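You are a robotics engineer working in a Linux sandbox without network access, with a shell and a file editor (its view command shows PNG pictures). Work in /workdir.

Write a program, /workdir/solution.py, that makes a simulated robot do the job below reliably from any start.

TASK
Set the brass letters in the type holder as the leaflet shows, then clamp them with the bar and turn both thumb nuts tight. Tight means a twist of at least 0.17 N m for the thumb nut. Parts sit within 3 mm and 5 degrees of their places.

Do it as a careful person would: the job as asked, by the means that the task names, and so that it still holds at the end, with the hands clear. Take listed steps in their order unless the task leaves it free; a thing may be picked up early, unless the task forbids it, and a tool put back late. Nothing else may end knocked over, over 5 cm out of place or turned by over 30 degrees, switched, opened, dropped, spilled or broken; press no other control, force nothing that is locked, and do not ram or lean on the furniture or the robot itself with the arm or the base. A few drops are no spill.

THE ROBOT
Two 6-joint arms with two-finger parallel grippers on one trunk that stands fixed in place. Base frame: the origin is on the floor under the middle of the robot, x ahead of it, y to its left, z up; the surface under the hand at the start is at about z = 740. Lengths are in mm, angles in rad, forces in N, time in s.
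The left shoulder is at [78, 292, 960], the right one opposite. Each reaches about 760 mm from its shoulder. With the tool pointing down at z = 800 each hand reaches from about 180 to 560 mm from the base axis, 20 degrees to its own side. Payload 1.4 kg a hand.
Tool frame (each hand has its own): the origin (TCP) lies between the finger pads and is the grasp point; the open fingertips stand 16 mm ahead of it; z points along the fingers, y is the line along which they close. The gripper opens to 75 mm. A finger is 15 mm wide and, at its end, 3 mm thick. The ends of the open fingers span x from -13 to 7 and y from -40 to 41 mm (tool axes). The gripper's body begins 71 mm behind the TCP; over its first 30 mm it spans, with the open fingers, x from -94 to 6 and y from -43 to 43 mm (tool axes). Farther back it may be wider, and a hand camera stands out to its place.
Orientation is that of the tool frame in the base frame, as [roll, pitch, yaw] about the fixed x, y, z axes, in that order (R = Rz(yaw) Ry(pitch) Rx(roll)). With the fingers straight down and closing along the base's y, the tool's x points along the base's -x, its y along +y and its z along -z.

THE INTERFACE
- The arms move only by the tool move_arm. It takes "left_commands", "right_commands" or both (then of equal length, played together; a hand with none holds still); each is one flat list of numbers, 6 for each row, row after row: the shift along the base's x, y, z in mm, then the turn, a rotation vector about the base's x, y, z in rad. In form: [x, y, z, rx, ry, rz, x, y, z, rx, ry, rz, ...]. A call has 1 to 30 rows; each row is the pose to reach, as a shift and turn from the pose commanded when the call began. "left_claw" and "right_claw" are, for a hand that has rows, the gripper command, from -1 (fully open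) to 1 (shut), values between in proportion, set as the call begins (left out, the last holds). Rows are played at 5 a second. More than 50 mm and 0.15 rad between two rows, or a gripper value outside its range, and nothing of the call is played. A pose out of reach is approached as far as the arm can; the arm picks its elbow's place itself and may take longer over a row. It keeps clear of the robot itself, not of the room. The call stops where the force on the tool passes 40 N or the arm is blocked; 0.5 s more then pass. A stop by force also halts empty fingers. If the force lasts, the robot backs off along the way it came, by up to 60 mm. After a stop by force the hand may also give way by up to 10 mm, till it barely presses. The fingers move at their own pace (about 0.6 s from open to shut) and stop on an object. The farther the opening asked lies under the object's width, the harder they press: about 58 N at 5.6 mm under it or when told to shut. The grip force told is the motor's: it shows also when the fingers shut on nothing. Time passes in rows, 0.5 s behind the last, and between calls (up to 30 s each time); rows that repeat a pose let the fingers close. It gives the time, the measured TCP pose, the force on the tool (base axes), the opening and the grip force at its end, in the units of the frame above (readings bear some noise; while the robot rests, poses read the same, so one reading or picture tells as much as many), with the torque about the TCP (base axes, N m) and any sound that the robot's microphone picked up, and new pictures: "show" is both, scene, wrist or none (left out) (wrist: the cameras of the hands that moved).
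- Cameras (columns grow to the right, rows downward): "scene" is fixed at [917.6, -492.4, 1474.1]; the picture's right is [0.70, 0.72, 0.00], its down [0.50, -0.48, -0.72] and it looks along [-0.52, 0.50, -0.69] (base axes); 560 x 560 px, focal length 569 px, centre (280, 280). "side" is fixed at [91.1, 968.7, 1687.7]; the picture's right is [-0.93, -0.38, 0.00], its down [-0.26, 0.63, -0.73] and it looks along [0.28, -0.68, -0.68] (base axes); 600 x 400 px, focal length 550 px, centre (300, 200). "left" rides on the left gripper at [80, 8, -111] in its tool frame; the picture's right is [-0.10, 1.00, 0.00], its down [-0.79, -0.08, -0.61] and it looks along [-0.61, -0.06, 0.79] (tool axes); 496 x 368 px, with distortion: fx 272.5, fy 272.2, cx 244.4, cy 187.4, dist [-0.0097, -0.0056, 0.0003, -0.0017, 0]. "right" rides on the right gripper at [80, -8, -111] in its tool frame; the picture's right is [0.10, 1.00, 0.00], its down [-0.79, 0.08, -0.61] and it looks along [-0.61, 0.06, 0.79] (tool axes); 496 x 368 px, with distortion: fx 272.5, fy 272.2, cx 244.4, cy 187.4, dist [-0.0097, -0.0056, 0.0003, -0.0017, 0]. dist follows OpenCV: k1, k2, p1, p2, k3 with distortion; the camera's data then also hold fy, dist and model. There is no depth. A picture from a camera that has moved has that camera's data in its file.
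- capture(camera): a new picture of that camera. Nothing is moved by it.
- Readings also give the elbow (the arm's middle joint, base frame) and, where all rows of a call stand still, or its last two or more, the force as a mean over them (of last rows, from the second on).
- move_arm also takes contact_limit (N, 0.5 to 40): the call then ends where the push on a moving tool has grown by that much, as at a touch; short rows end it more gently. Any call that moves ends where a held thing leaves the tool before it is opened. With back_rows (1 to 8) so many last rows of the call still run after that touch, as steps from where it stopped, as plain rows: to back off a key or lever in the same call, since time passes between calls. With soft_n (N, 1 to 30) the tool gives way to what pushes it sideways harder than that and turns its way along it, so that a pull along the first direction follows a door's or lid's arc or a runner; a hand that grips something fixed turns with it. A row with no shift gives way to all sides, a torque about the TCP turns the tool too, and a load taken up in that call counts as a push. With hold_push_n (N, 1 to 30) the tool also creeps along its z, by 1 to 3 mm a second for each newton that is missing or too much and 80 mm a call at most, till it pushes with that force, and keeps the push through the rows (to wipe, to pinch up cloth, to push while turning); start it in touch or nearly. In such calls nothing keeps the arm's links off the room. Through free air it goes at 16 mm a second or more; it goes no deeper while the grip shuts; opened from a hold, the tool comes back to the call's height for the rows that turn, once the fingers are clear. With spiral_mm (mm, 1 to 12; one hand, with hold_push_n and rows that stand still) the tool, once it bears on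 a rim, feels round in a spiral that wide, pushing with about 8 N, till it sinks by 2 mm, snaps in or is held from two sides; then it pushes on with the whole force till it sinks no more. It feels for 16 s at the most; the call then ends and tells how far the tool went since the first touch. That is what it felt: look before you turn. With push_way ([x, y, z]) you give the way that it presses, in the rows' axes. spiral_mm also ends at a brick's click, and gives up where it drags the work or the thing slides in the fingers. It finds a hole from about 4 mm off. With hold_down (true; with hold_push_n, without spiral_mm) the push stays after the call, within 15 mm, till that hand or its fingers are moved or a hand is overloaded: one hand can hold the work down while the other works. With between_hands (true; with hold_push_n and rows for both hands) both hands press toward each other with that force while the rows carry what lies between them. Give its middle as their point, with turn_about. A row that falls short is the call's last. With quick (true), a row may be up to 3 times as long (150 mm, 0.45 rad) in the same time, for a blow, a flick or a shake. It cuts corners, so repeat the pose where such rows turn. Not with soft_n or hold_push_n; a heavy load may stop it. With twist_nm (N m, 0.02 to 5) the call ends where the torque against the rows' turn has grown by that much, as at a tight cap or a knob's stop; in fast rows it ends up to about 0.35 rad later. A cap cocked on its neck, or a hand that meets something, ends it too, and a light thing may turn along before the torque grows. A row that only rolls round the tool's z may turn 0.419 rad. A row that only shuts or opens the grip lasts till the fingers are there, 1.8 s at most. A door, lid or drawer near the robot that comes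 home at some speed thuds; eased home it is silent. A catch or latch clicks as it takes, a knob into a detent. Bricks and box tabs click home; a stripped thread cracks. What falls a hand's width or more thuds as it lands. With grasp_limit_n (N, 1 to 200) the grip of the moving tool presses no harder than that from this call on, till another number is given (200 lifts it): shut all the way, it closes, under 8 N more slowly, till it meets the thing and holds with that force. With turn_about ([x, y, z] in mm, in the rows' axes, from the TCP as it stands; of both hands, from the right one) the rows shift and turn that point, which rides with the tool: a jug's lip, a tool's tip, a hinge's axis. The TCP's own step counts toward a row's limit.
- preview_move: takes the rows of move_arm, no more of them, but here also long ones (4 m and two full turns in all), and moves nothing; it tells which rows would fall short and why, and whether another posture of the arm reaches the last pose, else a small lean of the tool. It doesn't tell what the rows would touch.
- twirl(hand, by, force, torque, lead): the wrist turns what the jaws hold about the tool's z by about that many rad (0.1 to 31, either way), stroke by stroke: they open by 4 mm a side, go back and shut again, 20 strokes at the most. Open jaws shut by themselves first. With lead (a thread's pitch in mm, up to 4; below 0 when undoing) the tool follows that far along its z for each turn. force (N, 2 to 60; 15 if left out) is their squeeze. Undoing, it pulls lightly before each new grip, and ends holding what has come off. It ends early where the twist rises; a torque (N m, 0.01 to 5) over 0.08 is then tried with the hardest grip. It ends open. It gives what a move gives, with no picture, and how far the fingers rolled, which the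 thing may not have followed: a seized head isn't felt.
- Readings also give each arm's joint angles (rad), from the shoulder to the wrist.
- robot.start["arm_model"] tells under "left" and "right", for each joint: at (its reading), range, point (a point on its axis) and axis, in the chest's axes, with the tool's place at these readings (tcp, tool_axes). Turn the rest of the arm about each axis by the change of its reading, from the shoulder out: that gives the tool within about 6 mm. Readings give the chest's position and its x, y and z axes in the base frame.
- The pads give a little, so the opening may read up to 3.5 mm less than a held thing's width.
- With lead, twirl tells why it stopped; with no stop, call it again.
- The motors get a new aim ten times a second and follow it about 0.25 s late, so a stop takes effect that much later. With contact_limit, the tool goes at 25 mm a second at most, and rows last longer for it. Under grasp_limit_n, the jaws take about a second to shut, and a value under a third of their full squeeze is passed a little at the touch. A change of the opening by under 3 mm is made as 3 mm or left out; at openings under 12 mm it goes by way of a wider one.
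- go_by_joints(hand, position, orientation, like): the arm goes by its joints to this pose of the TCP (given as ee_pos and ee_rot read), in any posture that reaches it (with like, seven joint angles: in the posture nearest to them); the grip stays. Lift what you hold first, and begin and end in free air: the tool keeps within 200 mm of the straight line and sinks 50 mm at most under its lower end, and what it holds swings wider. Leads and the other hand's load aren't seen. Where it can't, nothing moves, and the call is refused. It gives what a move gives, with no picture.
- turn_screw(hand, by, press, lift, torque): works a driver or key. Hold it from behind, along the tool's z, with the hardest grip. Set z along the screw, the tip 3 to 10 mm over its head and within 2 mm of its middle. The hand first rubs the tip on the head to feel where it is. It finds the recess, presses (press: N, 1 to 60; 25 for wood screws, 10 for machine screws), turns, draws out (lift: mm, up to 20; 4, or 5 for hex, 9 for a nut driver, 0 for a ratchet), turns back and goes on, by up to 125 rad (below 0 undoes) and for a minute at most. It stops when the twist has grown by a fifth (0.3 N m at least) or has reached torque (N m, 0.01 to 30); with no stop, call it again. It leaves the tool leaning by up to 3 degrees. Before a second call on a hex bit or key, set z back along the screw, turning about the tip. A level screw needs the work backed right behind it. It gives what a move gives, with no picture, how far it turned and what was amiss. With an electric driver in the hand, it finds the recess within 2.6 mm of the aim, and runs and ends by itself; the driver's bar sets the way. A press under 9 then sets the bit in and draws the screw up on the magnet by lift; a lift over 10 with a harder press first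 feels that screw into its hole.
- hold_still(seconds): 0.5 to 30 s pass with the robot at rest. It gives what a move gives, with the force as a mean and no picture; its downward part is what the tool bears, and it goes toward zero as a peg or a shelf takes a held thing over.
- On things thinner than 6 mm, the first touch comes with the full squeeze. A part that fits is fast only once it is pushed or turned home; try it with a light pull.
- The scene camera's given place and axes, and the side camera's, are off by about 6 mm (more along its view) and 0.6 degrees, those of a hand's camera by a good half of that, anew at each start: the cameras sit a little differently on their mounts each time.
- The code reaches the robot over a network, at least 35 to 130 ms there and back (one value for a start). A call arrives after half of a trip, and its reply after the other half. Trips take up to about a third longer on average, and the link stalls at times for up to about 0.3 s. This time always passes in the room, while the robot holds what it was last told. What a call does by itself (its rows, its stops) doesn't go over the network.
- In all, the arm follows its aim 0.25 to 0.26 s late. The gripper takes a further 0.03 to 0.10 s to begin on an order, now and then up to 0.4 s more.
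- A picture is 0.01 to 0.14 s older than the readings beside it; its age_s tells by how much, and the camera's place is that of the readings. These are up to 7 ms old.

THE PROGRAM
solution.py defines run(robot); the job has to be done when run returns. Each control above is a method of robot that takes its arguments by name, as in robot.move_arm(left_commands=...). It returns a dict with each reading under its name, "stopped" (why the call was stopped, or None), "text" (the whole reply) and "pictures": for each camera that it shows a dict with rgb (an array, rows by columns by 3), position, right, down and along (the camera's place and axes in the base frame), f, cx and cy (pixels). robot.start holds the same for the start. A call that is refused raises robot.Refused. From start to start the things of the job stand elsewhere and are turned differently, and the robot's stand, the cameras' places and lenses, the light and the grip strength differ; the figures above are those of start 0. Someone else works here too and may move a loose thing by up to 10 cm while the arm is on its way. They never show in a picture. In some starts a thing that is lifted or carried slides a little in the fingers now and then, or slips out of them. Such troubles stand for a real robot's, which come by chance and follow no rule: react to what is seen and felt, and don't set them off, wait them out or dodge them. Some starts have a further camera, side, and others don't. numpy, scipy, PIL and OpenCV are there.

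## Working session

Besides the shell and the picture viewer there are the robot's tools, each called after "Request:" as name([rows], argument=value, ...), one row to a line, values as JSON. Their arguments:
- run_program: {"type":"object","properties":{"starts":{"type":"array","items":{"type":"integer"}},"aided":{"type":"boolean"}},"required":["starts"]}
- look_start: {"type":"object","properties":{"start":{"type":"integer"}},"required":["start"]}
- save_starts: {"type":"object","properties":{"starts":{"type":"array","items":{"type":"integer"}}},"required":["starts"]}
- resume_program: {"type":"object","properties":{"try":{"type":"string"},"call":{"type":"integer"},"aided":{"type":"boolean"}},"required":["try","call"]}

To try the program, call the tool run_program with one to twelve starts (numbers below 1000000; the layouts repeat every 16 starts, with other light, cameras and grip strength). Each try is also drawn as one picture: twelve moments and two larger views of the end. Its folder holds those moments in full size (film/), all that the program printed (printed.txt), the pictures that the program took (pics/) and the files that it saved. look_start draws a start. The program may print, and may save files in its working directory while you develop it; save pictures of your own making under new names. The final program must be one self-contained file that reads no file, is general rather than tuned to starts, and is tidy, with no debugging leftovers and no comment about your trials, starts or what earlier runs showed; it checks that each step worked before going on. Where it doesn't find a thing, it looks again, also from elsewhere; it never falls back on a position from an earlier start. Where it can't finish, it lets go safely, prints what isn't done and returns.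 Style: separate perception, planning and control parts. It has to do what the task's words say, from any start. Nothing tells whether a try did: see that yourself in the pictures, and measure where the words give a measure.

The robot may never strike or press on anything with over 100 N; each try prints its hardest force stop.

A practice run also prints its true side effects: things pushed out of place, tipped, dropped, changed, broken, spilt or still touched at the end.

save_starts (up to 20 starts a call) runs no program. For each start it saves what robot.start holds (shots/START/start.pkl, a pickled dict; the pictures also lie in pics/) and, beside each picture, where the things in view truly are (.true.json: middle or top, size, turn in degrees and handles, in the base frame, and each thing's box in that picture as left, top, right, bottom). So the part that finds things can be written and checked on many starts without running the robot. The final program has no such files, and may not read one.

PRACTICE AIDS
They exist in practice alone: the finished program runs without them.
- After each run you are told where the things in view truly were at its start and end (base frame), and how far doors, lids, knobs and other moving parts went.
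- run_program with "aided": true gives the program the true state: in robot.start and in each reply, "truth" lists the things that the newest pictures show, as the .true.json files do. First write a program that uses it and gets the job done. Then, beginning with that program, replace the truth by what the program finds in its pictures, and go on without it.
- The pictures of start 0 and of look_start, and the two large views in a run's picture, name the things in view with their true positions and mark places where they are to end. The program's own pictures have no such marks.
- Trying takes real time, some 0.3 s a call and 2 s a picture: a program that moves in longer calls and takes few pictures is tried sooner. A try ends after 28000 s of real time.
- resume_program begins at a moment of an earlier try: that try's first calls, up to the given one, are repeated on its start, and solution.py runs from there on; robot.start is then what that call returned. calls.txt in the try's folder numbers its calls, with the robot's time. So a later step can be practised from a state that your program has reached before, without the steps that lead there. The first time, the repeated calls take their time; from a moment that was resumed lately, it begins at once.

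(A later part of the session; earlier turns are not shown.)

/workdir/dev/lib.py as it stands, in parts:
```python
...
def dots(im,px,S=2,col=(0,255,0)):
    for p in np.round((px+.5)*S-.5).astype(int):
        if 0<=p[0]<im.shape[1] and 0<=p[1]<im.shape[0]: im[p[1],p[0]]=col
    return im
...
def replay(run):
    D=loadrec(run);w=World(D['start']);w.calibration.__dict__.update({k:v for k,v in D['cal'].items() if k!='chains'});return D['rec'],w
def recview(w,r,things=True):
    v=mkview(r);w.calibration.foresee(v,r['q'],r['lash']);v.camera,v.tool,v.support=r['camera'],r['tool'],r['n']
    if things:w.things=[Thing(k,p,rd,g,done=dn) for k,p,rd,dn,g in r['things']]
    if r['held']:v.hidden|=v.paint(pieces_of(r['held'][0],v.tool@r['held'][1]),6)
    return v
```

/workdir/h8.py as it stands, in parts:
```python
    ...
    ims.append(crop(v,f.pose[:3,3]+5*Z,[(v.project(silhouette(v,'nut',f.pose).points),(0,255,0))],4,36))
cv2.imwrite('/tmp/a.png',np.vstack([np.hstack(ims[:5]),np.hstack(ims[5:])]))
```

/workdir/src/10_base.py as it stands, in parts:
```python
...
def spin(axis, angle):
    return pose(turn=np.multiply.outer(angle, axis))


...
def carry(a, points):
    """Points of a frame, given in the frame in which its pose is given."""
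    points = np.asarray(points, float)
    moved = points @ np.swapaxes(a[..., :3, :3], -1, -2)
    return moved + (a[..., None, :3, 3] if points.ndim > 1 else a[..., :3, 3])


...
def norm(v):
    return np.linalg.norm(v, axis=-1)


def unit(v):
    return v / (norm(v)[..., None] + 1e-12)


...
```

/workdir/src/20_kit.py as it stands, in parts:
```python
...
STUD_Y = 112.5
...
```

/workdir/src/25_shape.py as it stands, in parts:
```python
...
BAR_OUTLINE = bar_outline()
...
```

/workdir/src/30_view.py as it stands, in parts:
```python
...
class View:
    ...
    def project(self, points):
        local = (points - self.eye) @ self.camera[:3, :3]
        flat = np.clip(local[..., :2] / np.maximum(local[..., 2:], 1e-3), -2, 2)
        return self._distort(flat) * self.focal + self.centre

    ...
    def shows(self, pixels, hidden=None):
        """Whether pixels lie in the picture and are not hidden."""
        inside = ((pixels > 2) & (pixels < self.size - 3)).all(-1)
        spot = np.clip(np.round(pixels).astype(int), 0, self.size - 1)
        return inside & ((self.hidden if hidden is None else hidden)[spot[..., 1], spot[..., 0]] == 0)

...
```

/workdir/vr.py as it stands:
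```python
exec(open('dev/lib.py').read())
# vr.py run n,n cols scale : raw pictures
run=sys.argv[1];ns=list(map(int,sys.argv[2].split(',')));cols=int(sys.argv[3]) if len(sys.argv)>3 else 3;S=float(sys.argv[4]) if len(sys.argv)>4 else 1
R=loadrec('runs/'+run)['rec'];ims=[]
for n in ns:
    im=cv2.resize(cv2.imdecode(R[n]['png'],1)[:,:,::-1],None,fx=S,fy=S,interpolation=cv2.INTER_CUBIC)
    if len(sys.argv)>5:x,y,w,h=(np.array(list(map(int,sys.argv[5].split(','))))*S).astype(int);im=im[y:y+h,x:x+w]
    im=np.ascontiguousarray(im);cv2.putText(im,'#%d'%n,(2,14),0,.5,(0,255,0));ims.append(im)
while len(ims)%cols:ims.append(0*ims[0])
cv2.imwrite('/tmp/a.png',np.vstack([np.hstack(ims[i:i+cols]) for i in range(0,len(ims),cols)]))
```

```bash
cd /workdir && cat > tl.sh <<'E'
#!/bin/bash
# tl.sh RUN [lines]: log from the bar on, without repeats
awk '/pick bar|seek_bar/{f=1} f' runs/$1/printed.txt | grep -v "^     turn" | cut -c1-150 | head -${2:-90}
E
chmod +x tl.sh; ./tl.sh 024_start3 100
```

```text
  pick bar(341,-375,765) right w21 cost 1.4 last  [t1073 c602]
     look #118 r t1079 n57 jump [0.2 0.8 0.3]
  lay_bar   [t1086 c610]
     look #119 r t1092 n119 jump [-0.8  0.3 -1.1] held [ 4.6 -0.2  2.2 -0.   0.2 -0. ] fnan o0.83
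       go      [-0.8 -0.8 46.3] [-0.  -0.8 46.5] F[-0.6 -0.1 -3.4]
     look #120 r t1097 n98 jump [ 0.4 -0.5  0.6] held [ 1.1 -0.   0.4  0.  -0.5  0.1] fnan o0.84
       go      [-1.  -2.  38.4] [-0.4 -2.  37.8] F[ 1.2  0.4 -3.2]
     look #121 r t1110 n138 jump [ 0.9  0.3 -1. ]
     look #122 l t1123 n109 jump [ 0.7  0.7 -1. ]
     fit_laid_bar True [ 0.  -0.4 37.   0.1 -0.4 37. ]
  lower_bar_end 0  [t1123 c630]
  pick bar(377,-15,781) right w21 cost 0.3 last  [t1123 c630]
     look #123 r t1134 n86 jump [-0.1 -0.5 -1. ]
       go      [-0.3  0.1 37.4] [ 0.6  0.1 37.1] F[-1.3 -0.5 -2. ]
       press   [ 0.4 -0.5 36.7] [ 1.1 -0.5 40.7] F[-0.9 -0.1  0.9]
       go      [ 1.9  0.5 39.5] [ 0.1  0.5 39.3] F[-1.2 -0.4 -1.2]
       press   [ 2.5 -0.5 36.7] [ 1.1 -0.5 39.7] F[-0.8 -0.1  1.6]
       go      [-2.  -0.  38.3] [ 0.  -0.  37.6] F[-0.5 -0.3 -1.2]
       press   [-1.5 -0.5 36.5] [ 0.7 -0.5 39.8] F[-1.1 -0.8  1. ]
       go      [-0.5  0.3 39. ] [ 0.4  0.3 38.1] F[-1.6  0.2 -2.4]
       press   [-0.4 -0.2 36.1] [ 0.6 -0.2 38.5] F[-0.7 -0.2  0.8]
       go      [ 0.4 -0.8 39.1] [ 0.2 -0.8 38.8] F[ 0.3 -0.1 -1.6]
       press   [ 0.4 -1.5 36.3] [ 1.1 -1.5 39.1] F[-0.5  0.6  1.7]
       go      [ 1.  -0.2 39.1] [-0.2 -0.2 36.9] F[-1.  -0.6 -1.6]
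       press   [ 1.2 -0.5 36.4] [-0.3 -0.5 37.8] F[-0.1  0.4  1.3]
       go      [-1.4 -1.4 37.8] [-0.  -1.4 37.4] F[ 0.3 -0.4 -1.4]
       press   [-1.1 -1.8 36.2] [ 0.9 -1.9 39.4] F[-1.1  0.9  0.9]
       go      [ 1.6 -1.8 39.7] [-0.3 -1.8 39. ] F[-1.1 -1.  -1.7]
       press   [ 2.  -2.  36.5] [ 1.1 -2.  39. ] F[1.2 0.8 2.9]
       go      [-2.4 -1.  38.5] [-0.5 -1.  35.7] F[-0.2 -0.1 -1.8]
       press   [-1.7 -1.6 36.3] [ 0.8 -1.6 36.7] F[0.1 0.6 1.7]
     look #124 r t1192 n128 jump [ 0.5 -0.3 -0.7]
     look #125 l t1205 n112 jump [ 0.5  0.1 -0.9]
     fit_laid_bar True [-1.8 -1.4 37.   0.1 -1.4 37. ]
  lower_bar_end 1  [t1205 c669]
  pick bar(376,-16,781) left w21 cost 0.3 last  [t1205 c669]
     look #126 l t1212 n91 jump [-0.5 -0.1 -0.4]
       go      [-0.5 -0.4 37. ] [ 0.1 -0.4 37.8] F[ 0.3  0.  -1.2]
       press   [-0.5 -0.9 40.9] [ 0.3 -1.  37.1] F[ 0.3 -0.1  2.1]
       go      [-1.3 -1.8 39.6] [ 0.9 -1.8 39.5] F[-0.9  0.7 -1.9]
       press   [-0.2 -1.1 41.2] [ 1.2 -1.2 37.2] F[-0.8 -0.8  0.7]
       go      [-1.3 -1.8 39.7] [-1.4 -1.8 39.9] F[-0.3  0.2 -2.1]
       press   [-0.7 -2.  41.1] [-1.5 -2.  37.3] F[ 0.  -0.6  0.6]
       go      [-0.7 -1.1 40.7] [ 0.2 -1.1 39.4] F[-0.5  0.  -1.8]
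       press   [-0.  -0.8 42.2] [ 0.4 -0.9 37.1] F[-1.6 -1.   0.7]
       go      [-1.  -2.  38.9] [-0.4 -2.  39.6] F[-1.4  0.8 -2. ]
       press   [-0.3 -1.2 39. ] [-0.9 -1.2 37. ] F[-0.1  0.2  0.5]
       go      [-0.1 -0.4 38.9] [ 1.9 -0.4 39.2] F[-0.3  0.3 -1.6]
       press   [-0.2 -0.8 42.5] [ 2.  -0.9 37.2] F[ 0.2 -0.1  1.4]
       go      [-0.8 -1.8 37.8] [-1.8 -1.9 39.1] F[ 0.7  0.8 -1.4]
       press   [ 0.1 -1.2 39.5] [-1.4 -1.2 37. ] F[-0.6  0.6  0.7]
       go      [ 0.  -2.  38.5] [ 2.  -2.  39.9] F[-0.5  0.  -2. ]
       press   [-0.4 -2.5 40.3] [ 1.8 -2.5 37.1] F[-1.6 -0.1  1.2]
       go      [-1.2 -1.9 39.4] [-1.6 -1.9 37.7] F[ 0.9  0.5 -2. ]
       press   [-0.1 -1.4 42.3] [-1.2 -1.4 36.8] F[-1.3  0.5  0.7]
     look #127 l t1270 n179 jump [ 0.   0.8 -1.1]
     look #128 r t1282 n98 jump [ 0.5  0.4 -0.8]
     fit_laid_bar True [-0.1  0.6 37.  -1.   0.6 37. ]
  lower_bar_end 0  [t1282 c706]
  pick bar(376,-14,781) right w21 cost 0.3 last  [t1282 c706]
     look #129 r t1288 n85 jump [-0.1 -0.1 -0.7]
       go      [-0.1  0.2 37.6] [-0.9  0.2 37.1] F[-0.7 -1.2 -1.3]
       press   [ 0.6  0.3 36.6] [-0.4  0.2 39.2] F[0.6 0.  1.2]
       go      [ 0.5  0.3 38.8] [-1.1  0.3 39.2] F[-0.9 -0.4 -1.7]
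       press   [ 1.2 -0.3 36.7] [-0.3 -0.3 39.8] F[-1.6  0.4  0.6]
       go      [-2.5  0.8 38.5] [-2.1  0.8 38.9] F[-1.3 -0.6 -0.5]
       press   [-0.8  0.1 36.9] [ 0.   0.1 40.4] F[0.6 1.2 1.9]
       go      [-1.7  0.9 39.8] [-2.2  0.9 39.3] F[-0.8 -0.7 -0.9]
       press   [-0.8  0.7 37. ] [-0.8  0.7 39. ] F[-0.2  1.3  3.6]
       go      [-0.9 -0.7 38.2] [-1.  -0.7 38.6] F[ 0.  -1.1 -2.3]
       press   [-0.1 -0.6 36.8] [-0.1 -0.7 41.2] F[0.1 1.  0.4]
       go      [ 0.5  0.8 39.2] [-1.7  0.8 38.1] F[-0.6 -0.2 -1.8]
       press   [ 1.4 -0.3 36.8] [ 0.2 -0.3 38.4] F[-0.9  0.2  1.5]
       go      [-2.5 -1.7 38. ] [-1.5 -1.7 37.9] F[-0.3 -0.3 -1.9]
       press   [-1.2 -1.8 36.8] [ 0.3 -1.8 39.9] F[-0.4 -0.1  1. ]
       go      [ 1.7 -1.7 40. ] [-0.8 -1.7 39.8] F[-0.3 -0.3 -1.8]
       press   [ 2.2 -1.8 36.6] [ 0.4 -1.8 39.9] F[-0.7  0.8  0.9]
       go      [-2.2 -0.9 40.2] [-0.8 -0.9 37.4] F[-1.5 -0.4 -2. ]
       press   [-1.8 -1.1 36.7] [-0.3 -1.1 37.5] F[0.  0.8 2.4]
     look #130 r t1346 n127 jump [-0.3 -0.3 -0.9]
     look #131 l t1359 n107 jump [ 0.6  0.5 -0.9]
     fit_laid_bar True [-1.8 -1.5 37.  -0.1 -1.5 37. ]
  lower_bar_end 1  [t1359 c743]
  pick bar(376,-16,781) left w21 cost 0.3 last  [t1359 c743]
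     look #132 l t1365 n85 jump [ 0.1  0.3 -0.5]
       go      [-0.8 -0.4 36.7] [ 0.5 -0.4 37.5] F[ 0.6 -0.6 -2. ]
       press   [-0.6 -0.8 40.8] [ 1.1 -0.8 36.9] F[-1.4  0.1  0.6]
       go      [-0.5 -0.9 40.5] [ 1.4 -0.9 39.7] F[-1.3  0.6 -1.7]
       press   [-0.3 -1.2 41.4] [ 1.6 -1.2 37. ] F[ 0.1 -0.9  1.7]
       go      [-0.5 -0.8 40.3] [-1.2 -0.8 40. ] F[-0.1 -0.5 -2.4]
       press   [ 0.6 -0.9 40.1] [-0.9 -1.  37. ] F[0.3 1.1 0.5]
       go      [-1.  -0.2 40.5] [-0.6 -0.2 39.9] F[-1.2  0.4 -1.1]
       press   [ 0.5 -0.  41.9] [-0.1 -0.1 37. ] F[-0.2 -0.5  0.8]
       go      [-0.8 -1.1 39.4] [-0.8 -1.1 40.5] F[-0.3 -0.1 -2.1]
       press   [-0.1 -1.4 40.1] [-0.4 -1.4 36.7] F[-1.5  0.2  0.1]
       go      [-0.1  0.  39.8] [ 2.2  0.  39. ] F[-0.4  0.  -1.3]
       press   [ 0.6 -0.6 42.1] [ 2.3 -0.7 37. ] F[ 0.8 -1.6  1.7]
       go      [-1.2 -1.2 40.3] [-2.1 -1.2 41. ] F[-1.7  1.2 -2.4]
       press   [-0.7 -1.7 42.9] [-1.9 -1.8 39.3] F[-2.3  0.2  2.1]
       go      [-0.9 -1.5 40.2] [ 1.8 -1.5 40.5] F[-1.2  1.2 -1.5]
```

```bash
cd /workdir && for s in 3 2 7 0; do echo == $s; grep -E "^Trying|BUG|SOUND|STOPPED" runs/024_start$s/printed.txt | cut -c1-120 | uniq -c | head -20; grep -E "pick bar" runs/024_start$s/printed.txt | head -1; done
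```

```text
== 3
      1 Trying again: the R does not go into its slot.
      1 Trying again: the nut does not go onto its stud.
     54 Trying again: there is no place to put the nut down.
  pick bar(341,-375,765) right w21 cost 1.4 last  [t1073 c602]
== 2
      3 Trying again: the I is not as it was.
      1 Trying again: the R is not as it was.
      1 Trying again: the bar is not as it was.
  pick bar(511,-370,764) right w21 cost 2.1 last  [t1355 c738]
== 7
     11 Trying again: the R does not go into its slot.
  pick bar(408,-372,763) right w21 cost 1.5 last  [t2526 c1344]
== 0
      1      STOPPED stopped in row 1 (right hand): the held thing left the tool; the commanded pose is now the measured one
      1 Trying again: the right hand did not get hold of the bar.
      3 Trying again: the left hand did not get hold of the bar.
      1 Trying again: the nut does not show between the fingers.
      4 Trying again: the nut is not as it was.
      1 Trying again: the nut does not show between the fingers.
      2 Trying again: the nut is not as it was.
  pick bar(439,-366,772) right w21 cost 1.7 last  [t1331 c700]
```

```bash
cd /workdir && cat > k2.py <<'E'
from dev.lib import *
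import sys
run=sys.argv[1];ims=[];R,w=replay('runs/'+run)
for k in map(int,sys.argv[2].split(',')):
    v=recview(w,R[k],False);H=w.holder
    ys=[y for y in(-STUD_Y,STUD_Y) if v.shows(v.project(carry(H,(0,y,37))))] or [0]
    y=min(ys,key=lambda y:norm(carry(H,(0,y,17))-v.eye));S=int(sys.argv[3]) if len(sys.argv)>3 else 6
    im=cv2.resize(cv2.imdecode(R[k]['png'],1)[:,:,::-1],None,fx=S,fy=S,interpolation=cv2.INTER_CUBIC)
    ring=carry(spin(Z,np.arange(16)*np.pi/8),3*X)
    for z,col in((37,(0,255,0)),):
        for p in v.project(carry(H,ring+(0,y,z))):cv2.circle(im,tuple(np.round((p+.5)*S-.5).astype(int)),1,col,-1)
    for kind,P,*_ in R[k]['things']:
        if kind=='bar':dots(im,v.project(carry(P,BAR_OUTLINE.points)),S,(255,0,255))
    c=v.project(carry(H,(0,y,37)));im2=cv2.getRectSubPix(im,(420,420),tuple(map(float,(c+.5)*S)))
    for a,n in((X,'x'),(Y,'y')):
        d=v.project(carry(H,np.array((0,y,37))+a))-c;cv2.arrowedLine(im2,(50,370),tuple(np.round((50,370)+30*unit(d)).astype(int)),(0,0,255),1);cv2.putText(im2,n,tuple(np.round((50,370)+38*unit(d)).astype(int)),0,.5,(0,0,255))
    cv2.putText(im2,'#%d y%d sight %s'%(k,y,np.round(unit(carry(H,(0,y,37))-v.eye),1)),(4,14),0,.5,(0,255,0));ims.append(im2)
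while len(ims)%3:ims.append(0*ims[0])
cv2.imwrite('/tmp/a.png',np.vstack([np.hstack(ims[i:i+3]) for i in range(0,len(ims),3)]))
E
OMP_NUM_THREADS=1 python k2.py 024_start3 121,122,123,124,125,126,127,128,129; grep -nE "lower_bar_end|fit_laid|Trying" runs/024_start3/printed.txt | cut -c1-100 | head -32
```

```text
218:Trying again: the R does not go into its slot.
288:     fit_laid_bar True [ 0.  -0.4 37.   0.1 -0.4 37. ]
289:  lower_bar_end 0  [t1123 c630]
312:     fit_laid_bar True [-1.8 -1.4 37.   0.1 -1.4 37. ]
313:  lower_bar_end 1  [t1205 c669]
336:     fit_laid_bar True [-0.1  0.6 37.  -1.   0.6 37. ]
337:  lower_bar_end 0  [t1282 c706]
360:     fit_laid_bar True [-1.8 -1.5 37.  -0.1 -1.5 37. ]
361:  lower_bar_end 1  [t1359 c743]
384:     fit_laid_bar True [-0.6  0.7 37.  -1.7  0.7 37. ]
385:  lower_bar_end 0  [t1437 c780]
408:     fit_laid_bar True [-1.6  4.  31.  -1.   4.  32.7]
409:  lower_bar_end 1  [t1517 c818]
432:     fit_laid_bar True [ 0.   4.6 37.  -2.   4.5 37. ]
433:  lower_bar_end 0  [t1595 c855]
442:     fit_laid_bar True [-0.7 -0.1 19.  -0.1 -0.1 19. ]
501:Trying again: the nut does not go onto its stud.
504:Trying again: there is no place to put the nut down.
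507:Trying again: there is no place to put the nut down.
510:Trying again: there is no place to put the nut down.
513:Trying again: there is no place to put the nut down.
516:Trying again: there is no place to put the nut down.
519:Trying again: there is no place to put the nut down.
522:Trying again: there is no place to put the nut down.
525:Trying again: there is no place to put the nut down.
528:Trying again: there is no place to put the nut down.
531:Trying again: there is no place to put the nut down.
534:Trying again: there is no place to put the nut down.
537:Trying again: there is no place to put the nut down.
540:Trying again: there is no place to put the nut down.
543:Trying again: there is no place to put the nut down.
546:Trying again: there is no place to put the nut down.
```

View /tmp/a.png

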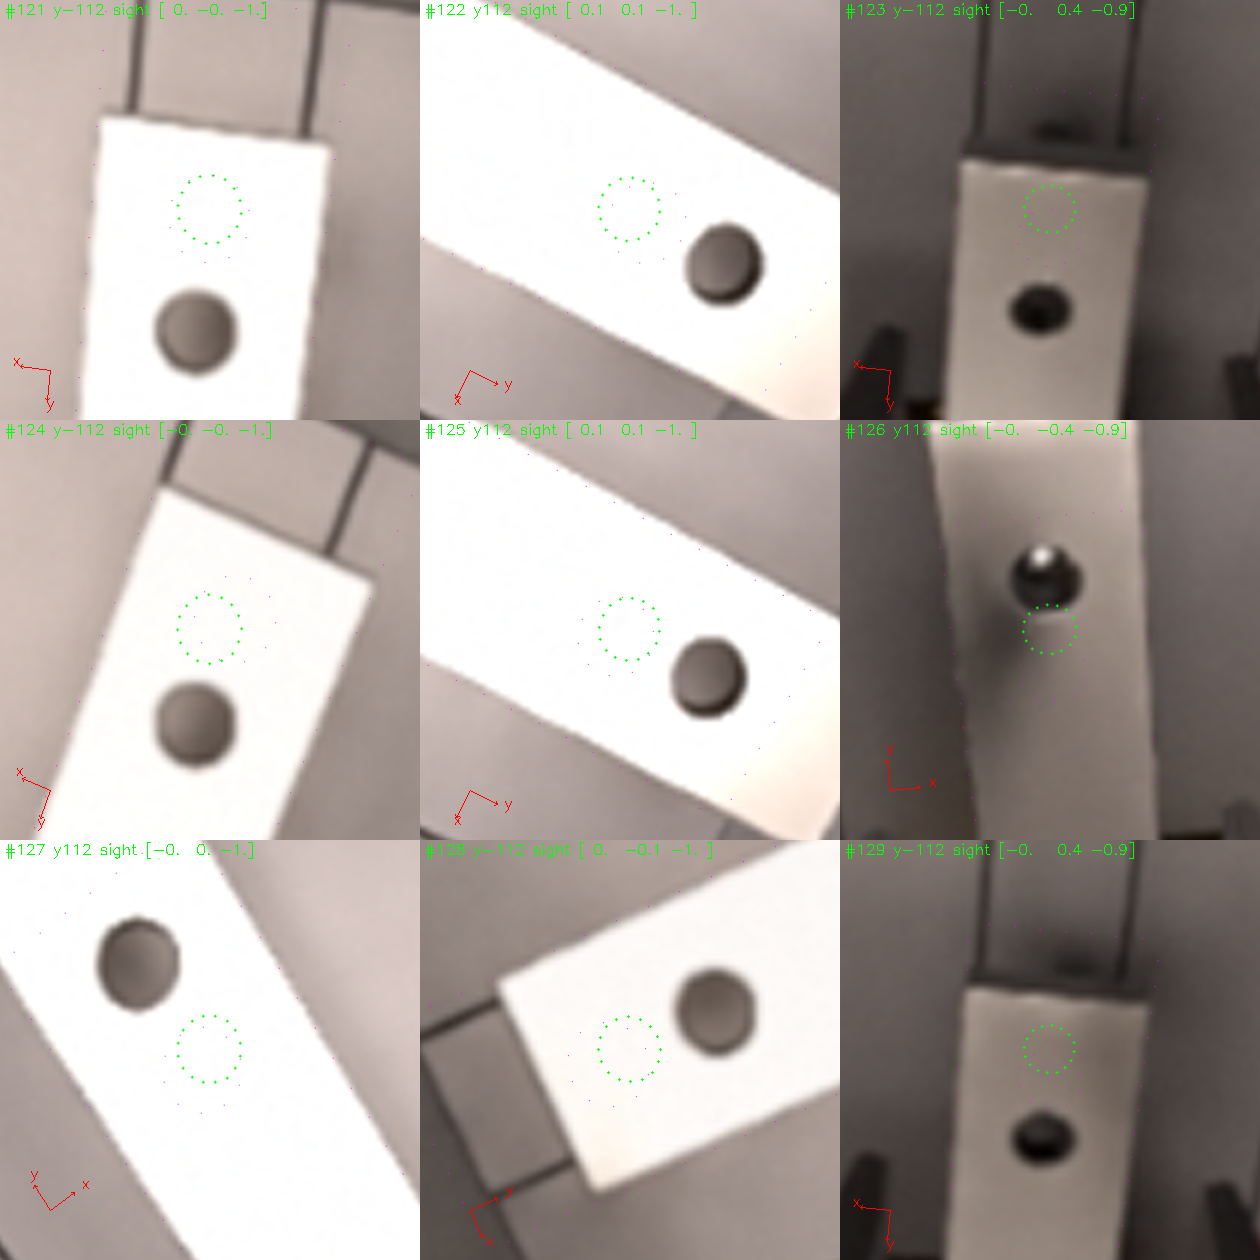

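```bash
cd /workdir && cat src/35_fit.py
```

```text
# ======================================================================================
# Perception: reading and fitting single parts
# ======================================================================================


def pieces_of(kind, place):
    return [carry(place, piece) for piece in SHAPES[kind].pieces]


@lru_cache(maxsize=4000)
def draw_face(kind, slant, blur):
    """The top and the walls of a face's relief as seen aslant, and the grid on which they are given."""
    slant, top = np.array(slant), ink(kind)
    level, relief = (NUT_HEIGHT, 0.0) if kind == "nut" else (TYPE_HEIGHT, TYPE_HEIGHT - BODY_HEIGHT)
    walls = np.max([np.roll(top, np.round(slant * relief * k / 3 / GRAIN).astype(int), (0, 1)) for k in range(4)], 0)
    span = np.arange(-12, 13) * GRAIN / blur
    offsets = grid(span, span)
    kernel = np.exp(-0.5 * ((offsets @ inv(np.eye(2) + np.outer(slant, slant))) * offsets).sum(1))
    drawn = cv2.filter2D(np.dstack([top, walls - top]), -1, (kernel / kernel.sum()).reshape(len(span), -1))
    half = (7.5, 7.5) if kind == "nut" else (BODY_DEPTH / 2 - 1.4, WIDTHS[kind] / 2 - 1.4)
    xs, ys = (3 * (np.arange(-int(h / CELL), int(h / CELL) + 1) + round(s * relief / CELL)) for h, s in zip(half, slant))
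    drawn = drawn[np.ix_((xs + SHEET).clip(0, 2 * SHEET), (ys + SHEET).clip(0, 2 * SHEET))]
    return drawn[..., 0], drawn[..., 1], grid(xs * GRAIN, ys * GRAIN, [level]).astype(np.float32)


def face_sight(view, place):
    """How a view sees the face of a part: the cosine, the slant, and the blur in mm."""
    sight = carry(inv(place), view.eye) - 25 * Z
    slant = np.round(10 * sight[:2] / max(sight[2], 0.25 * norm(sight))) / 10
    return unit(sight)[2], tuple(slant), round(0.95 * norm(sight) / view.focal[0], 1)


def evidence(kind, likeness):
    """How strongly a likeness speaks for a kind; a narrow glyph explains less than a wide one."""
    return -np.log(1.03 - max(likeness, 0) ** 2) * WIDTHS.get(kind, 18.0) ** 0.5


def read_face(view, place, reach, kinds, turns, hidden=None):
    """Search the plane of a face for glyphs. Gives for each kind its likeness and pose, the best first."""
    span = np.arange(-int((reach + 14) / CELL), int((reach + 14) / CELL) + 1) * CELL
    plane = grid(span, span, [NUT_HEIGHT if "nut" in kinds else TYPE_HEIGHT])
    best = {kind: (kind, -1.0, place) for kind in kinds}
    for frame in place @ spin(Z, np.asarray(turns, float)):
        pixels = view.project(carry(frame, plane))
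        patch = view.sample(view.shine, pixels).reshape(len(span), -1)
        unseen = cv2.blur((~view.shows(pixels, hidden)).reshape(patch.shape).astype(np.float32), (19, 19)) > 0.15
        for kind in kinds:
            top, walls, points = draw_face(kind, *face_sight(view, frame)[1:])
            score = cv2.matchTemplate(patch, top + 0.5 * walls, cv2.TM_CCOEFF_NORMED)
            i, j = np.array(top.shape) // 2
            xs, ys = span[i:-i] - points[:, 0].mean(), span[j:-j] - points[:, 1].mean()
            score[unseen[i:-i, j:-j] | (np.hypot(xs[:, None], ys) > reach)] = -1
            row, column = np.unravel_index(np.argmax(score), score.shape)
            if score[row, column] > best[kind][1]:
                best[kind] = kind, float(score[row, column]), frame @ pose((xs[row], ys[column], 0))
    return sorted(best.values(), key=lambda entry: -evidence(*entry[:2]))


def face_equations(view, kind, place, hidden):
    """The likeness of a face, and points on it with their misfits, slopes and weights; None if it is not seen."""
    cosine, slant, blur = face_sight(view, place)
    if cosine < 0.25:
        return None
    top, walls, local = draw_face(kind, slant, blur)
    blur /= cosine ** 0.5
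    inset = np.c_[local[:, :2] - local[0, :2], local[-1, :2] - local[:, :2]]
    rim = np.exp(-0.5 * ((inset + 0.5) / (blur + 0.2)) ** 2)  # stray light from the face's four edges
    points = carry(place, local)
    pixels = view.project(points)
    seen = view.shows(pixels, hidden)
    if seen.mean() < 0.65:
        return None
    top, walls, local, rim, points, pixels = (a[seen] for a in (top.ravel(), walls.ravel(), local, rim, points, pixels))
    values = view.sample(view.shine, pixels).astype(float)
    gains = np.linalg.lstsq(np.c_[top, walls, top ** 0, rim], values, rcond=1e-3)[0]
    shade = top + walls * np.clip(gains[1] / max(gains[0], 1), 0, 0.9)
    lit = np.c_[shade, top ** 0, shade[:, None] * local[:, :2]]
    model = lit @ np.linalg.lstsq(lit, values, rcond=1e-3)[0] if kind == "nut" else shade  # a nut's sheen is uneven
    likeness = float(np.corrcoef(model + 1e-4 * shade, values + 1e-4 * shade)[0, 1] * np.sign(gains[0]) ** (kind == "nut"))
    gradient = np.stack([view.sample(view.shine, pixels + d) - view.sample(view.shine, pixels - d)
                         for d in np.eye(2) / 2], -1)
    centre = carry(place, SHAPES[kind].middle)
    rows = np.einsum("ni,nij->nj", (gradient[:, None] @ view.slope(points))[:, 0], lever(points - centre))
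    basis = np.linalg.qr(np.c_[lit, rim])[0]
    rest, rows = values - basis @ (basis.T @ values), rows - basis @ (basis.T @ rows)
    noise = rest.std() + 1e-3
    return likeness, rest, rows, trust(rest, 4 * noise) * (0.25 / blur / noise) ** 2


def passage(origins, ways, low, high):
    """Where lines enter and leave a box; they miss it if they would leave before they enter."""
    ends = np.sort((np.array([low, high])[:, None] - origins) / (ways + 1e-9), 0)
    return ends[0].max(-1), ends[1].min(-1)


def silhouette(view, kind, place):
    """The edges along which a part stands out from its background."""
    shape = SHAPES[kind]
    sight = unit(carry(inv(place), view.eye) - shape.points)
    first, second = (sight * shape.first).sum(1), (sight * shape.second).sum(1)
    keep = first * second < 0
    if kind in WIDTHS:  # a block's face is dark, and brass behind brass shows no edge
        keep &= (shape.points[:, 2] < BODY_HEIGHT - 0.01) | (sight[:, 2] < 0)
    outward = unit(shape.first * abs(second)[:, None] + shape.second * abs(first)[:, None])
    if kind in WIDTHS:
        for low, high in shape.boxes:
            keep &= np.greater(*passage(shape.points + 0.5 * outward, sight, low, high))
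    return Outline(shape.points - 0.4 * outward, shape.along, outward, np.full(len(keep), BRASS))[keep].at(place)


@dataclass
class Fit:
    """A part's pose in a view, with how well its face and its outline agree there (NaN: not seen)."""

    kind: str
    pose: np.ndarray
    face: float
    outline: float


FREE = np.diag([6, 6, 6, 0.2, 0.2, 0.2])
LEVEL = np.diag([6, 6, 0, 0, 0, 0.2])


def fit_part(view, kind, place, spread, masks=(None, None), reaches=(4, 3, 2, 2, 2), face=True):
    """Refine a part's pose from its face and its outline.

    The columns of spread are the steps, about the part's middle, by which the pose may be off.
    The masks hold the pixels that cannot show the face, and those that cannot show the outline.
    """
    middle = pose(SHAPES[kind].middle)
    start, z = place @ middle, np.zeros(spread.shape[1])
    for reach in reaches:
        outline = silhouette(view, kind, place)
        expected = view.shows(view.project(outline.points), masks[1]).sum()
        good, found, normal = view.trace(outline, reach, masks[1])
        misfit, slope = view.misfit(outline.points[good], found[good], normal[good])
        rows = np.einsum("ni,nij->nj", slope, lever(outline.points[good] - carry(place, SHAPES[kind].middle)))
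        parts = [(misfit, rows, trust(misfit, max(1.2, reach / 1.5)) / 1.5 ** 2)]
        glyph = face_equations(view, kind, place, masks[0]) if face else None
        residual, rows, weight = map(np.concatenate, zip(*parts, *([glyph[1:]] if glyph else [])))
        rows = rows @ spread
        z = z - np.linalg.solve(rows.T @ (rows * weight[:, None]) + np.eye(len(z)), rows.T @ (weight * residual) + z)
        place = nudge(start, spread @ z) @ inv(middle)
    share = trust(misfit, 2.0).sum() / expected if expected > 10 else np.nan
    return Fit(kind, place, glyph[0] if glyph else np.nan, share)


def cover(view, kind, place, masks):
    """How much of a part's picture is brass, how much of a band round it, and how much of it shows."""
    body = view.paint(pieces_of(kind, place))
    band = (cv2.dilate(body, np.ones((7, 7), np.uint8)) > body) & (masks[1] == 0)
    inside = (body > 0) & (masks[0] == 0)
    showing = view.shows(view.project(carry(place, SHAPES[kind].points)), masks[0]).mean()
    return view.brass[inside].sum() / max(inside.sum(), 1), view.brass[band].sum() / max(band.sum(), 1), showing


def agreement(view, fit, masks):
    """How well the brass in a view agrees with a fit; a block's face is to be mostly dark."""
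    face, glaring = 0 * view.hidden, 0.0
    if fit.kind in WIDTHS and face_sight(view, fit.pose)[0] > 0.15:
        face = view.paint([carry(fit.pose, grid([-9, 9], np.multiply([-0.5, 0.5], WIDTHS[fit.kind]), [BODY_HEIGHT]))])
        shown = face > masks[0]
        glaring = max(view.brass[shown].sum() / (shown.sum() + 30) - 0.65, 0)
    inside, round_it, _ = cover(view, fit.kind, fit.pose, (masks[0] | face, masks[1]))
    return (np.nan_to_num(fit.outline) + inside - round_it - glaring) / 2


def match_outlines(view, guesses, reach, blocked):
    """Shift each guess (kind, pose) over the table to where its picture covers the brass best; best first."""
    centre = view.project(carry(guesses[0][1], SHAPES[guesses[0][0]].middle))
    scale = view.focal[0] / norm(guesses[0][1][:3, 3] - view.eye)
    small, large = int(24 * scale) + 4, int((24 + reach) * scale) + 4
    window = lambda image, half: cv2.getRectSubPix(image, (2 * half + 1,) * 2, tuple(map(float, np.round(centre))))
    votes = window(((2 * view.brass - 1) * (blocked == 0)).astype(np.float32), large)
    found = []
    for kind, place in guesses:
        body = window(view.paint(pieces_of(kind, place)), small)
        band = cv2.dilate(body, np.ones((5, 5), np.uint8)) - body
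        score = cv2.matchTemplate(votes, (body - 0.5 * band).astype(np.float32), cv2.TM_CCORR)
        shift = np.array(np.unravel_index(np.argmax(score), score.shape))[::-1] - (large - small)
        middle = carry(place, SHAPES[kind].middle)
        found.append((score.max(), kind, shifted(place, view.on_level(view.project(middle) + shift, middle[2]) - middle)))
    return [entry[1:] for entry in sorted(found, key=lambda entry: -entry[0])]


def fit_bar(views, place, spread, masks, reaches=(8, 5, 3, 2), edges=BAR_OUTLINE):
    """Refine the bar's pose in several views at once."""
    z, start = np.zeros(spread.shape[1]), place
    for reach in reaches:
        outline, parts, expected = edges.at(place), [], 0
        for view, mask in zip(views, masks):
            expected += view.shows(view.project(outline.points), mask).sum()
            good, found, normal = view.trace(outline, reach, mask)
            misfit, slope = view.misfit(outline.points[good], found[good], normal[good])
            parts.append((misfit, np.einsum("ni,nij->nj", slope, lever(outline.points[good] - place[:3, 3]))))
        misfit, rows = map(np.concatenate, zip(*parts))
        rows, weight = rows @ spread, trust(misfit, max(1.0, reach / 1.5))
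        z = z - np.linalg.solve(rows.T @ (rows * weight[:, None]) + np.eye(len(z)), rows.T @ (weight * misfit) + z)
        place = nudge(start, spread @ z)
    return Fit("bar", place, np.nan, trust(misfit, 2.0).sum() / expected if expected > 20 else np.nan)
```

```bash
cd /workdir && ./tl.sh 024_start0 400 | grep -v "^       " | head -100 | cut -c1-130
```

```text
  seek_bar   [t1325 c697]
     look #141 r t1331 n145 jump [-0.2 -0.7  0.6]
  pick bar(439,-366,772) right w21 cost 1.7 last  [t1331 c700]
     look #142 r t1337 n61 jump [ 0.1  0.3 -0.1]
  lay_bar   [t1347 c709]
     look #143 r t1352 n101 jump [-0.4 -0.1 -0.7] held [ 1.2 -0.7  1.6 -0.1  0.1 -0.1] fnan o0.88
     look #144 r t1360 n87 jump [ 0.2 -0.2  0.5] held [ 0.4  0.1  1.1  0.1 -1.3  0.2] fnan o0.88
     look #145 r t1374 n146 jump [-0.   0.1 -1.4]
     look #146 l t1386 n125 jump [-0.   0.6 -0.8]
     fit_laid_bar True [-1.2 -0.3 37.  -1.7 -0.3 37. ]
  lower_bar_end 1  [t1386 c729]
  pick bar(480,-3,781) left w21 cost 0.3 last  [t1386 c729]
     look #147 l t1395 n73 jump [-0.5  0.1 -0.8]
     look #148 l t1455 n152 jump [ 0.3 -0.5 -0.8]
     look #149 r t1467 n94 jump [ 0.4 -0.3 -0.6]
     fit_laid_bar True [-1.2  2.3 37.  -1.5  2.3 37. ]
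  lower_bar_end 1  [t1467 c767]
  pick bar(480,0,781) left w21 cost 0.3 last  [t1467 c767]
     look #150 l t1478 n97 jump [-0.2 -0.1 -0.2]
     look #151 l t1541 n153 jump [-0.3 -1.  -0.9]
     look #152 r t1553 n101 jump [-0.   0.4 -0.8]
     fit_laid_bar True [ 0.2  7.3 26.3 -1.4  7.  37. ]
  lower_bar_end 0  [t1553 c807]
  pick bar(481,4,776) right w21 cost 0.3 last  [t1553 c807]
     look #153 r t1562 n79 jump [-0.2 -0.4 -1.2]
     STOPPED stopped in row 1 (right hand): the held thing left the tool; the commanded pose is now the measured one
Trying again: the right hand did not get hold of the bar.
  recover P!(345,297,763) F!(474,230,763) nut!(483,-301,753) nut(302,-231,751 t34) bar(481,4,776)  [t1569 c816]
     look #154 r t1572 n145 jump [-0.1  1.   0.2]
     look #155 r t1575 n142 jump [-0.2  0.8 -1.1]
     look #156 l t1587 n131 jump [-0.2 -0.2 -0.9]
     fit_laid_bar True [-0.9  0.3 14.2 -1.7 -0.4 30.9]
  lower_bar_end 1  [t1587 c827]
  pick bar(480,-3,767) left w21 cost 0.4 last  [t1587 c827]
     look #157 l t1595 n81 jump [-0.1  0.  -0.8]
Trying again: the left hand did not get hold of the bar.
  recover P!(345,297,763) F!(474,230,763) nut!(483,-301,753) nut(302,-231,751 t34) bar(480,-3,767)  [t1608 c836]
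     look #158 l t1611 n74 jump [ 0.4 -0.3 -0. ]
     look #159 l t1614 n151 jump [ 0.  -1.3 -0.7]
     look #160 r t1626 n90 jump [ 0.1  0.1 -0.6]
     fit_laid_bar True [-0.3  0.6  9.6 -0.8 -0.  26.3]
  lower_bar_end 1  [t1626 c847]
  pick bar(481,-3,762) left w21 cost 0.4 last  [t1626 c847]
     look #161 l t1637 n85 jump [-0.3 -0.5 -0. ]
Trying again: the left hand did not get hold of the bar.
  recover P!(345,297,763) F!(474,230,763) nut!(483,-301,753) nut(302,-231,751 t34) bar(481,-3,762)  [t1653 c858]
     look #162 l t1657 n102 jump [ 0.1  0.7 -0.3]
     look #163 l t1660 n186 jump [-0.4 -0.2 -0.6]
     look #164 r t1672 n99 jump [ 0.3 -0.4 -0.8]
     fit_laid_bar True [-0.4  0.7 10.4 -0.7  0.1 26.3]
  lower_bar_end 1  [t1672 c869]
  pick bar(481,-3,762) left w21 cost 0.4 last  [t1672 c869]
     look #165 l t1683 n146 jump [-0.5  0.7 -0.9]
Trying again: the left hand did not get hold of the bar.
  recover P!(345,297,763) F!(475,229,763) nut!(483,-301,753) nut(302,-231,751 t34) bar(481,-3,762)  [t1693 c878]
     look #166 l t1697 n149 jump [ 0.2 -0.2 -0.1]
     look #167 l t1699 n128 jump [-0.2 -0.1 -0.9]
     look #168 r t1711 n101 jump [ 0.1 -1.  -0.9]
     fit_laid_bar True [-0.1  0.3 13.8 -0.9  0.3 15.1]
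  pick nut!(483,-301,753) right w24 cost 1.3 last  [t1711 c889]
     look #169 r t1714 n60 jump [ 0.4 -0.5 -0.3]
  start_nut right 180  [t1730 c900]
     look #170 r t1739 n81 jump [-0.1  0.3  0.4] held [-8.6  1.3  1.1 -0.   3.8 -0. ] f0.93 o0.12
     look #171 r t1748 n55 jump [-0.2 -0.8 -0.2] held [ 9.5 -0.9  1.6  0.   8.8 -0.1] f0.71 o0.42
     look #172 r t1769 n0 jump [ 0.3  0.5 -0.2] held UNSEEN
Trying again: the nut does not show between the fingers.
  recover P!(345,297,763) F!(475,229,763) nut(302,-231,751 t34)  [t1769 c917]
     look #173 r t1772 n116 jump [ 0.1 -0.1  0.5] held UNSEEN
  put [355.   0. 740.] tilt 0  [t1772 c920]
     look #174 r t1779 n79 jump [ 0.2 -0.6 -0.1] held UNSEEN
     look #175 r t1787 n89 jump [-0.2 -0.3 -0.2]
  pick nut!(355,-1,745) right w24 cost 1.3 last  [t1787 c929]
     look #176 r t1792 n91 jump [-0.1 -0.5  0.2]
Trying again: the nut is not as it was.
  recover P!(345,297,763) F!(475,229,763) nut(302,-231,751 t34) nut?(353,1,749 t22)  [t1792 c932]
     look #177 r t1795 n90 jump [ 0.1 -0.2  0. ]
  pick nut(302,-231,751 t34) right w24 cost 1.6 last  [t1795 c934]
     look #178 r t1803 n36 jump [-0.   0.7 -0.3]
Trying again: the nut is not as it was.
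  recover P!(345,297,763) F!(475,229,763) nut!(302,-230,750 t31) nut?(353,1,749 t22)  [t1803 c937]
     look #179 r t1804 n40 jump [ 0.2 -0.1 -0.4]
  pick nut!(302,-230,750 t30) right w24 cost 1.6 last  [t1804 c939]
     look #180 r t1810 n0 jump [-0.  0.  0.]
Trying again: the nut is not as it was.
  recover P!(345,297,763) F!(475,229,763) nut(357,2,745) nut!(303,-231,749 t23)  [t1810 c942]
     look #181 r t1813 n0 jump [ 0. -0. -0.]
  pick nut(357,2,745) right w24 cost 1.3 last  [t1813 c944]
     look #182 r t1818 n63 jump [-1.   0.4 -0.1]
Trying again: the nut is not as it was.
  recover P!(345,297,763) F!(475,229,763) nut!(303,-231,750 t25) nut(356,-1,745)  [t1818 c947]
     look #183 r t1821 n61 jump [ 0.2 -0.1  0.1]
  pick nut(355,-1,745) right w24 cost 1.3 last  [t1821 c949]
     look #184 r t1823 n56 jump [-0.6  0.4  0.1]
  start_nut right 180  [t1835 c959]
     look #185 r t1838 n68 jump [ 0.1 -0.2  0.6] held UNSEEN
     look #186 r t1847 n71 jump [ 0.1  0.2 -0. ] held [-0.2  0.1  0.2  0.1  0.3 -0. ] f0.83 o0.83
     look #187 r t1877 n95 jump [-0.5  0.7  0.2]
     nut_height None
     look #188 r t1883 n131 jump [ 0.4 -0.8  1.3]
     nut_height None
```

```bash
cd /workdir && python vr.py 024_start0 141,142,143,144,152,153,159,160,170 3 0.85
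```

```text
(no output)
```

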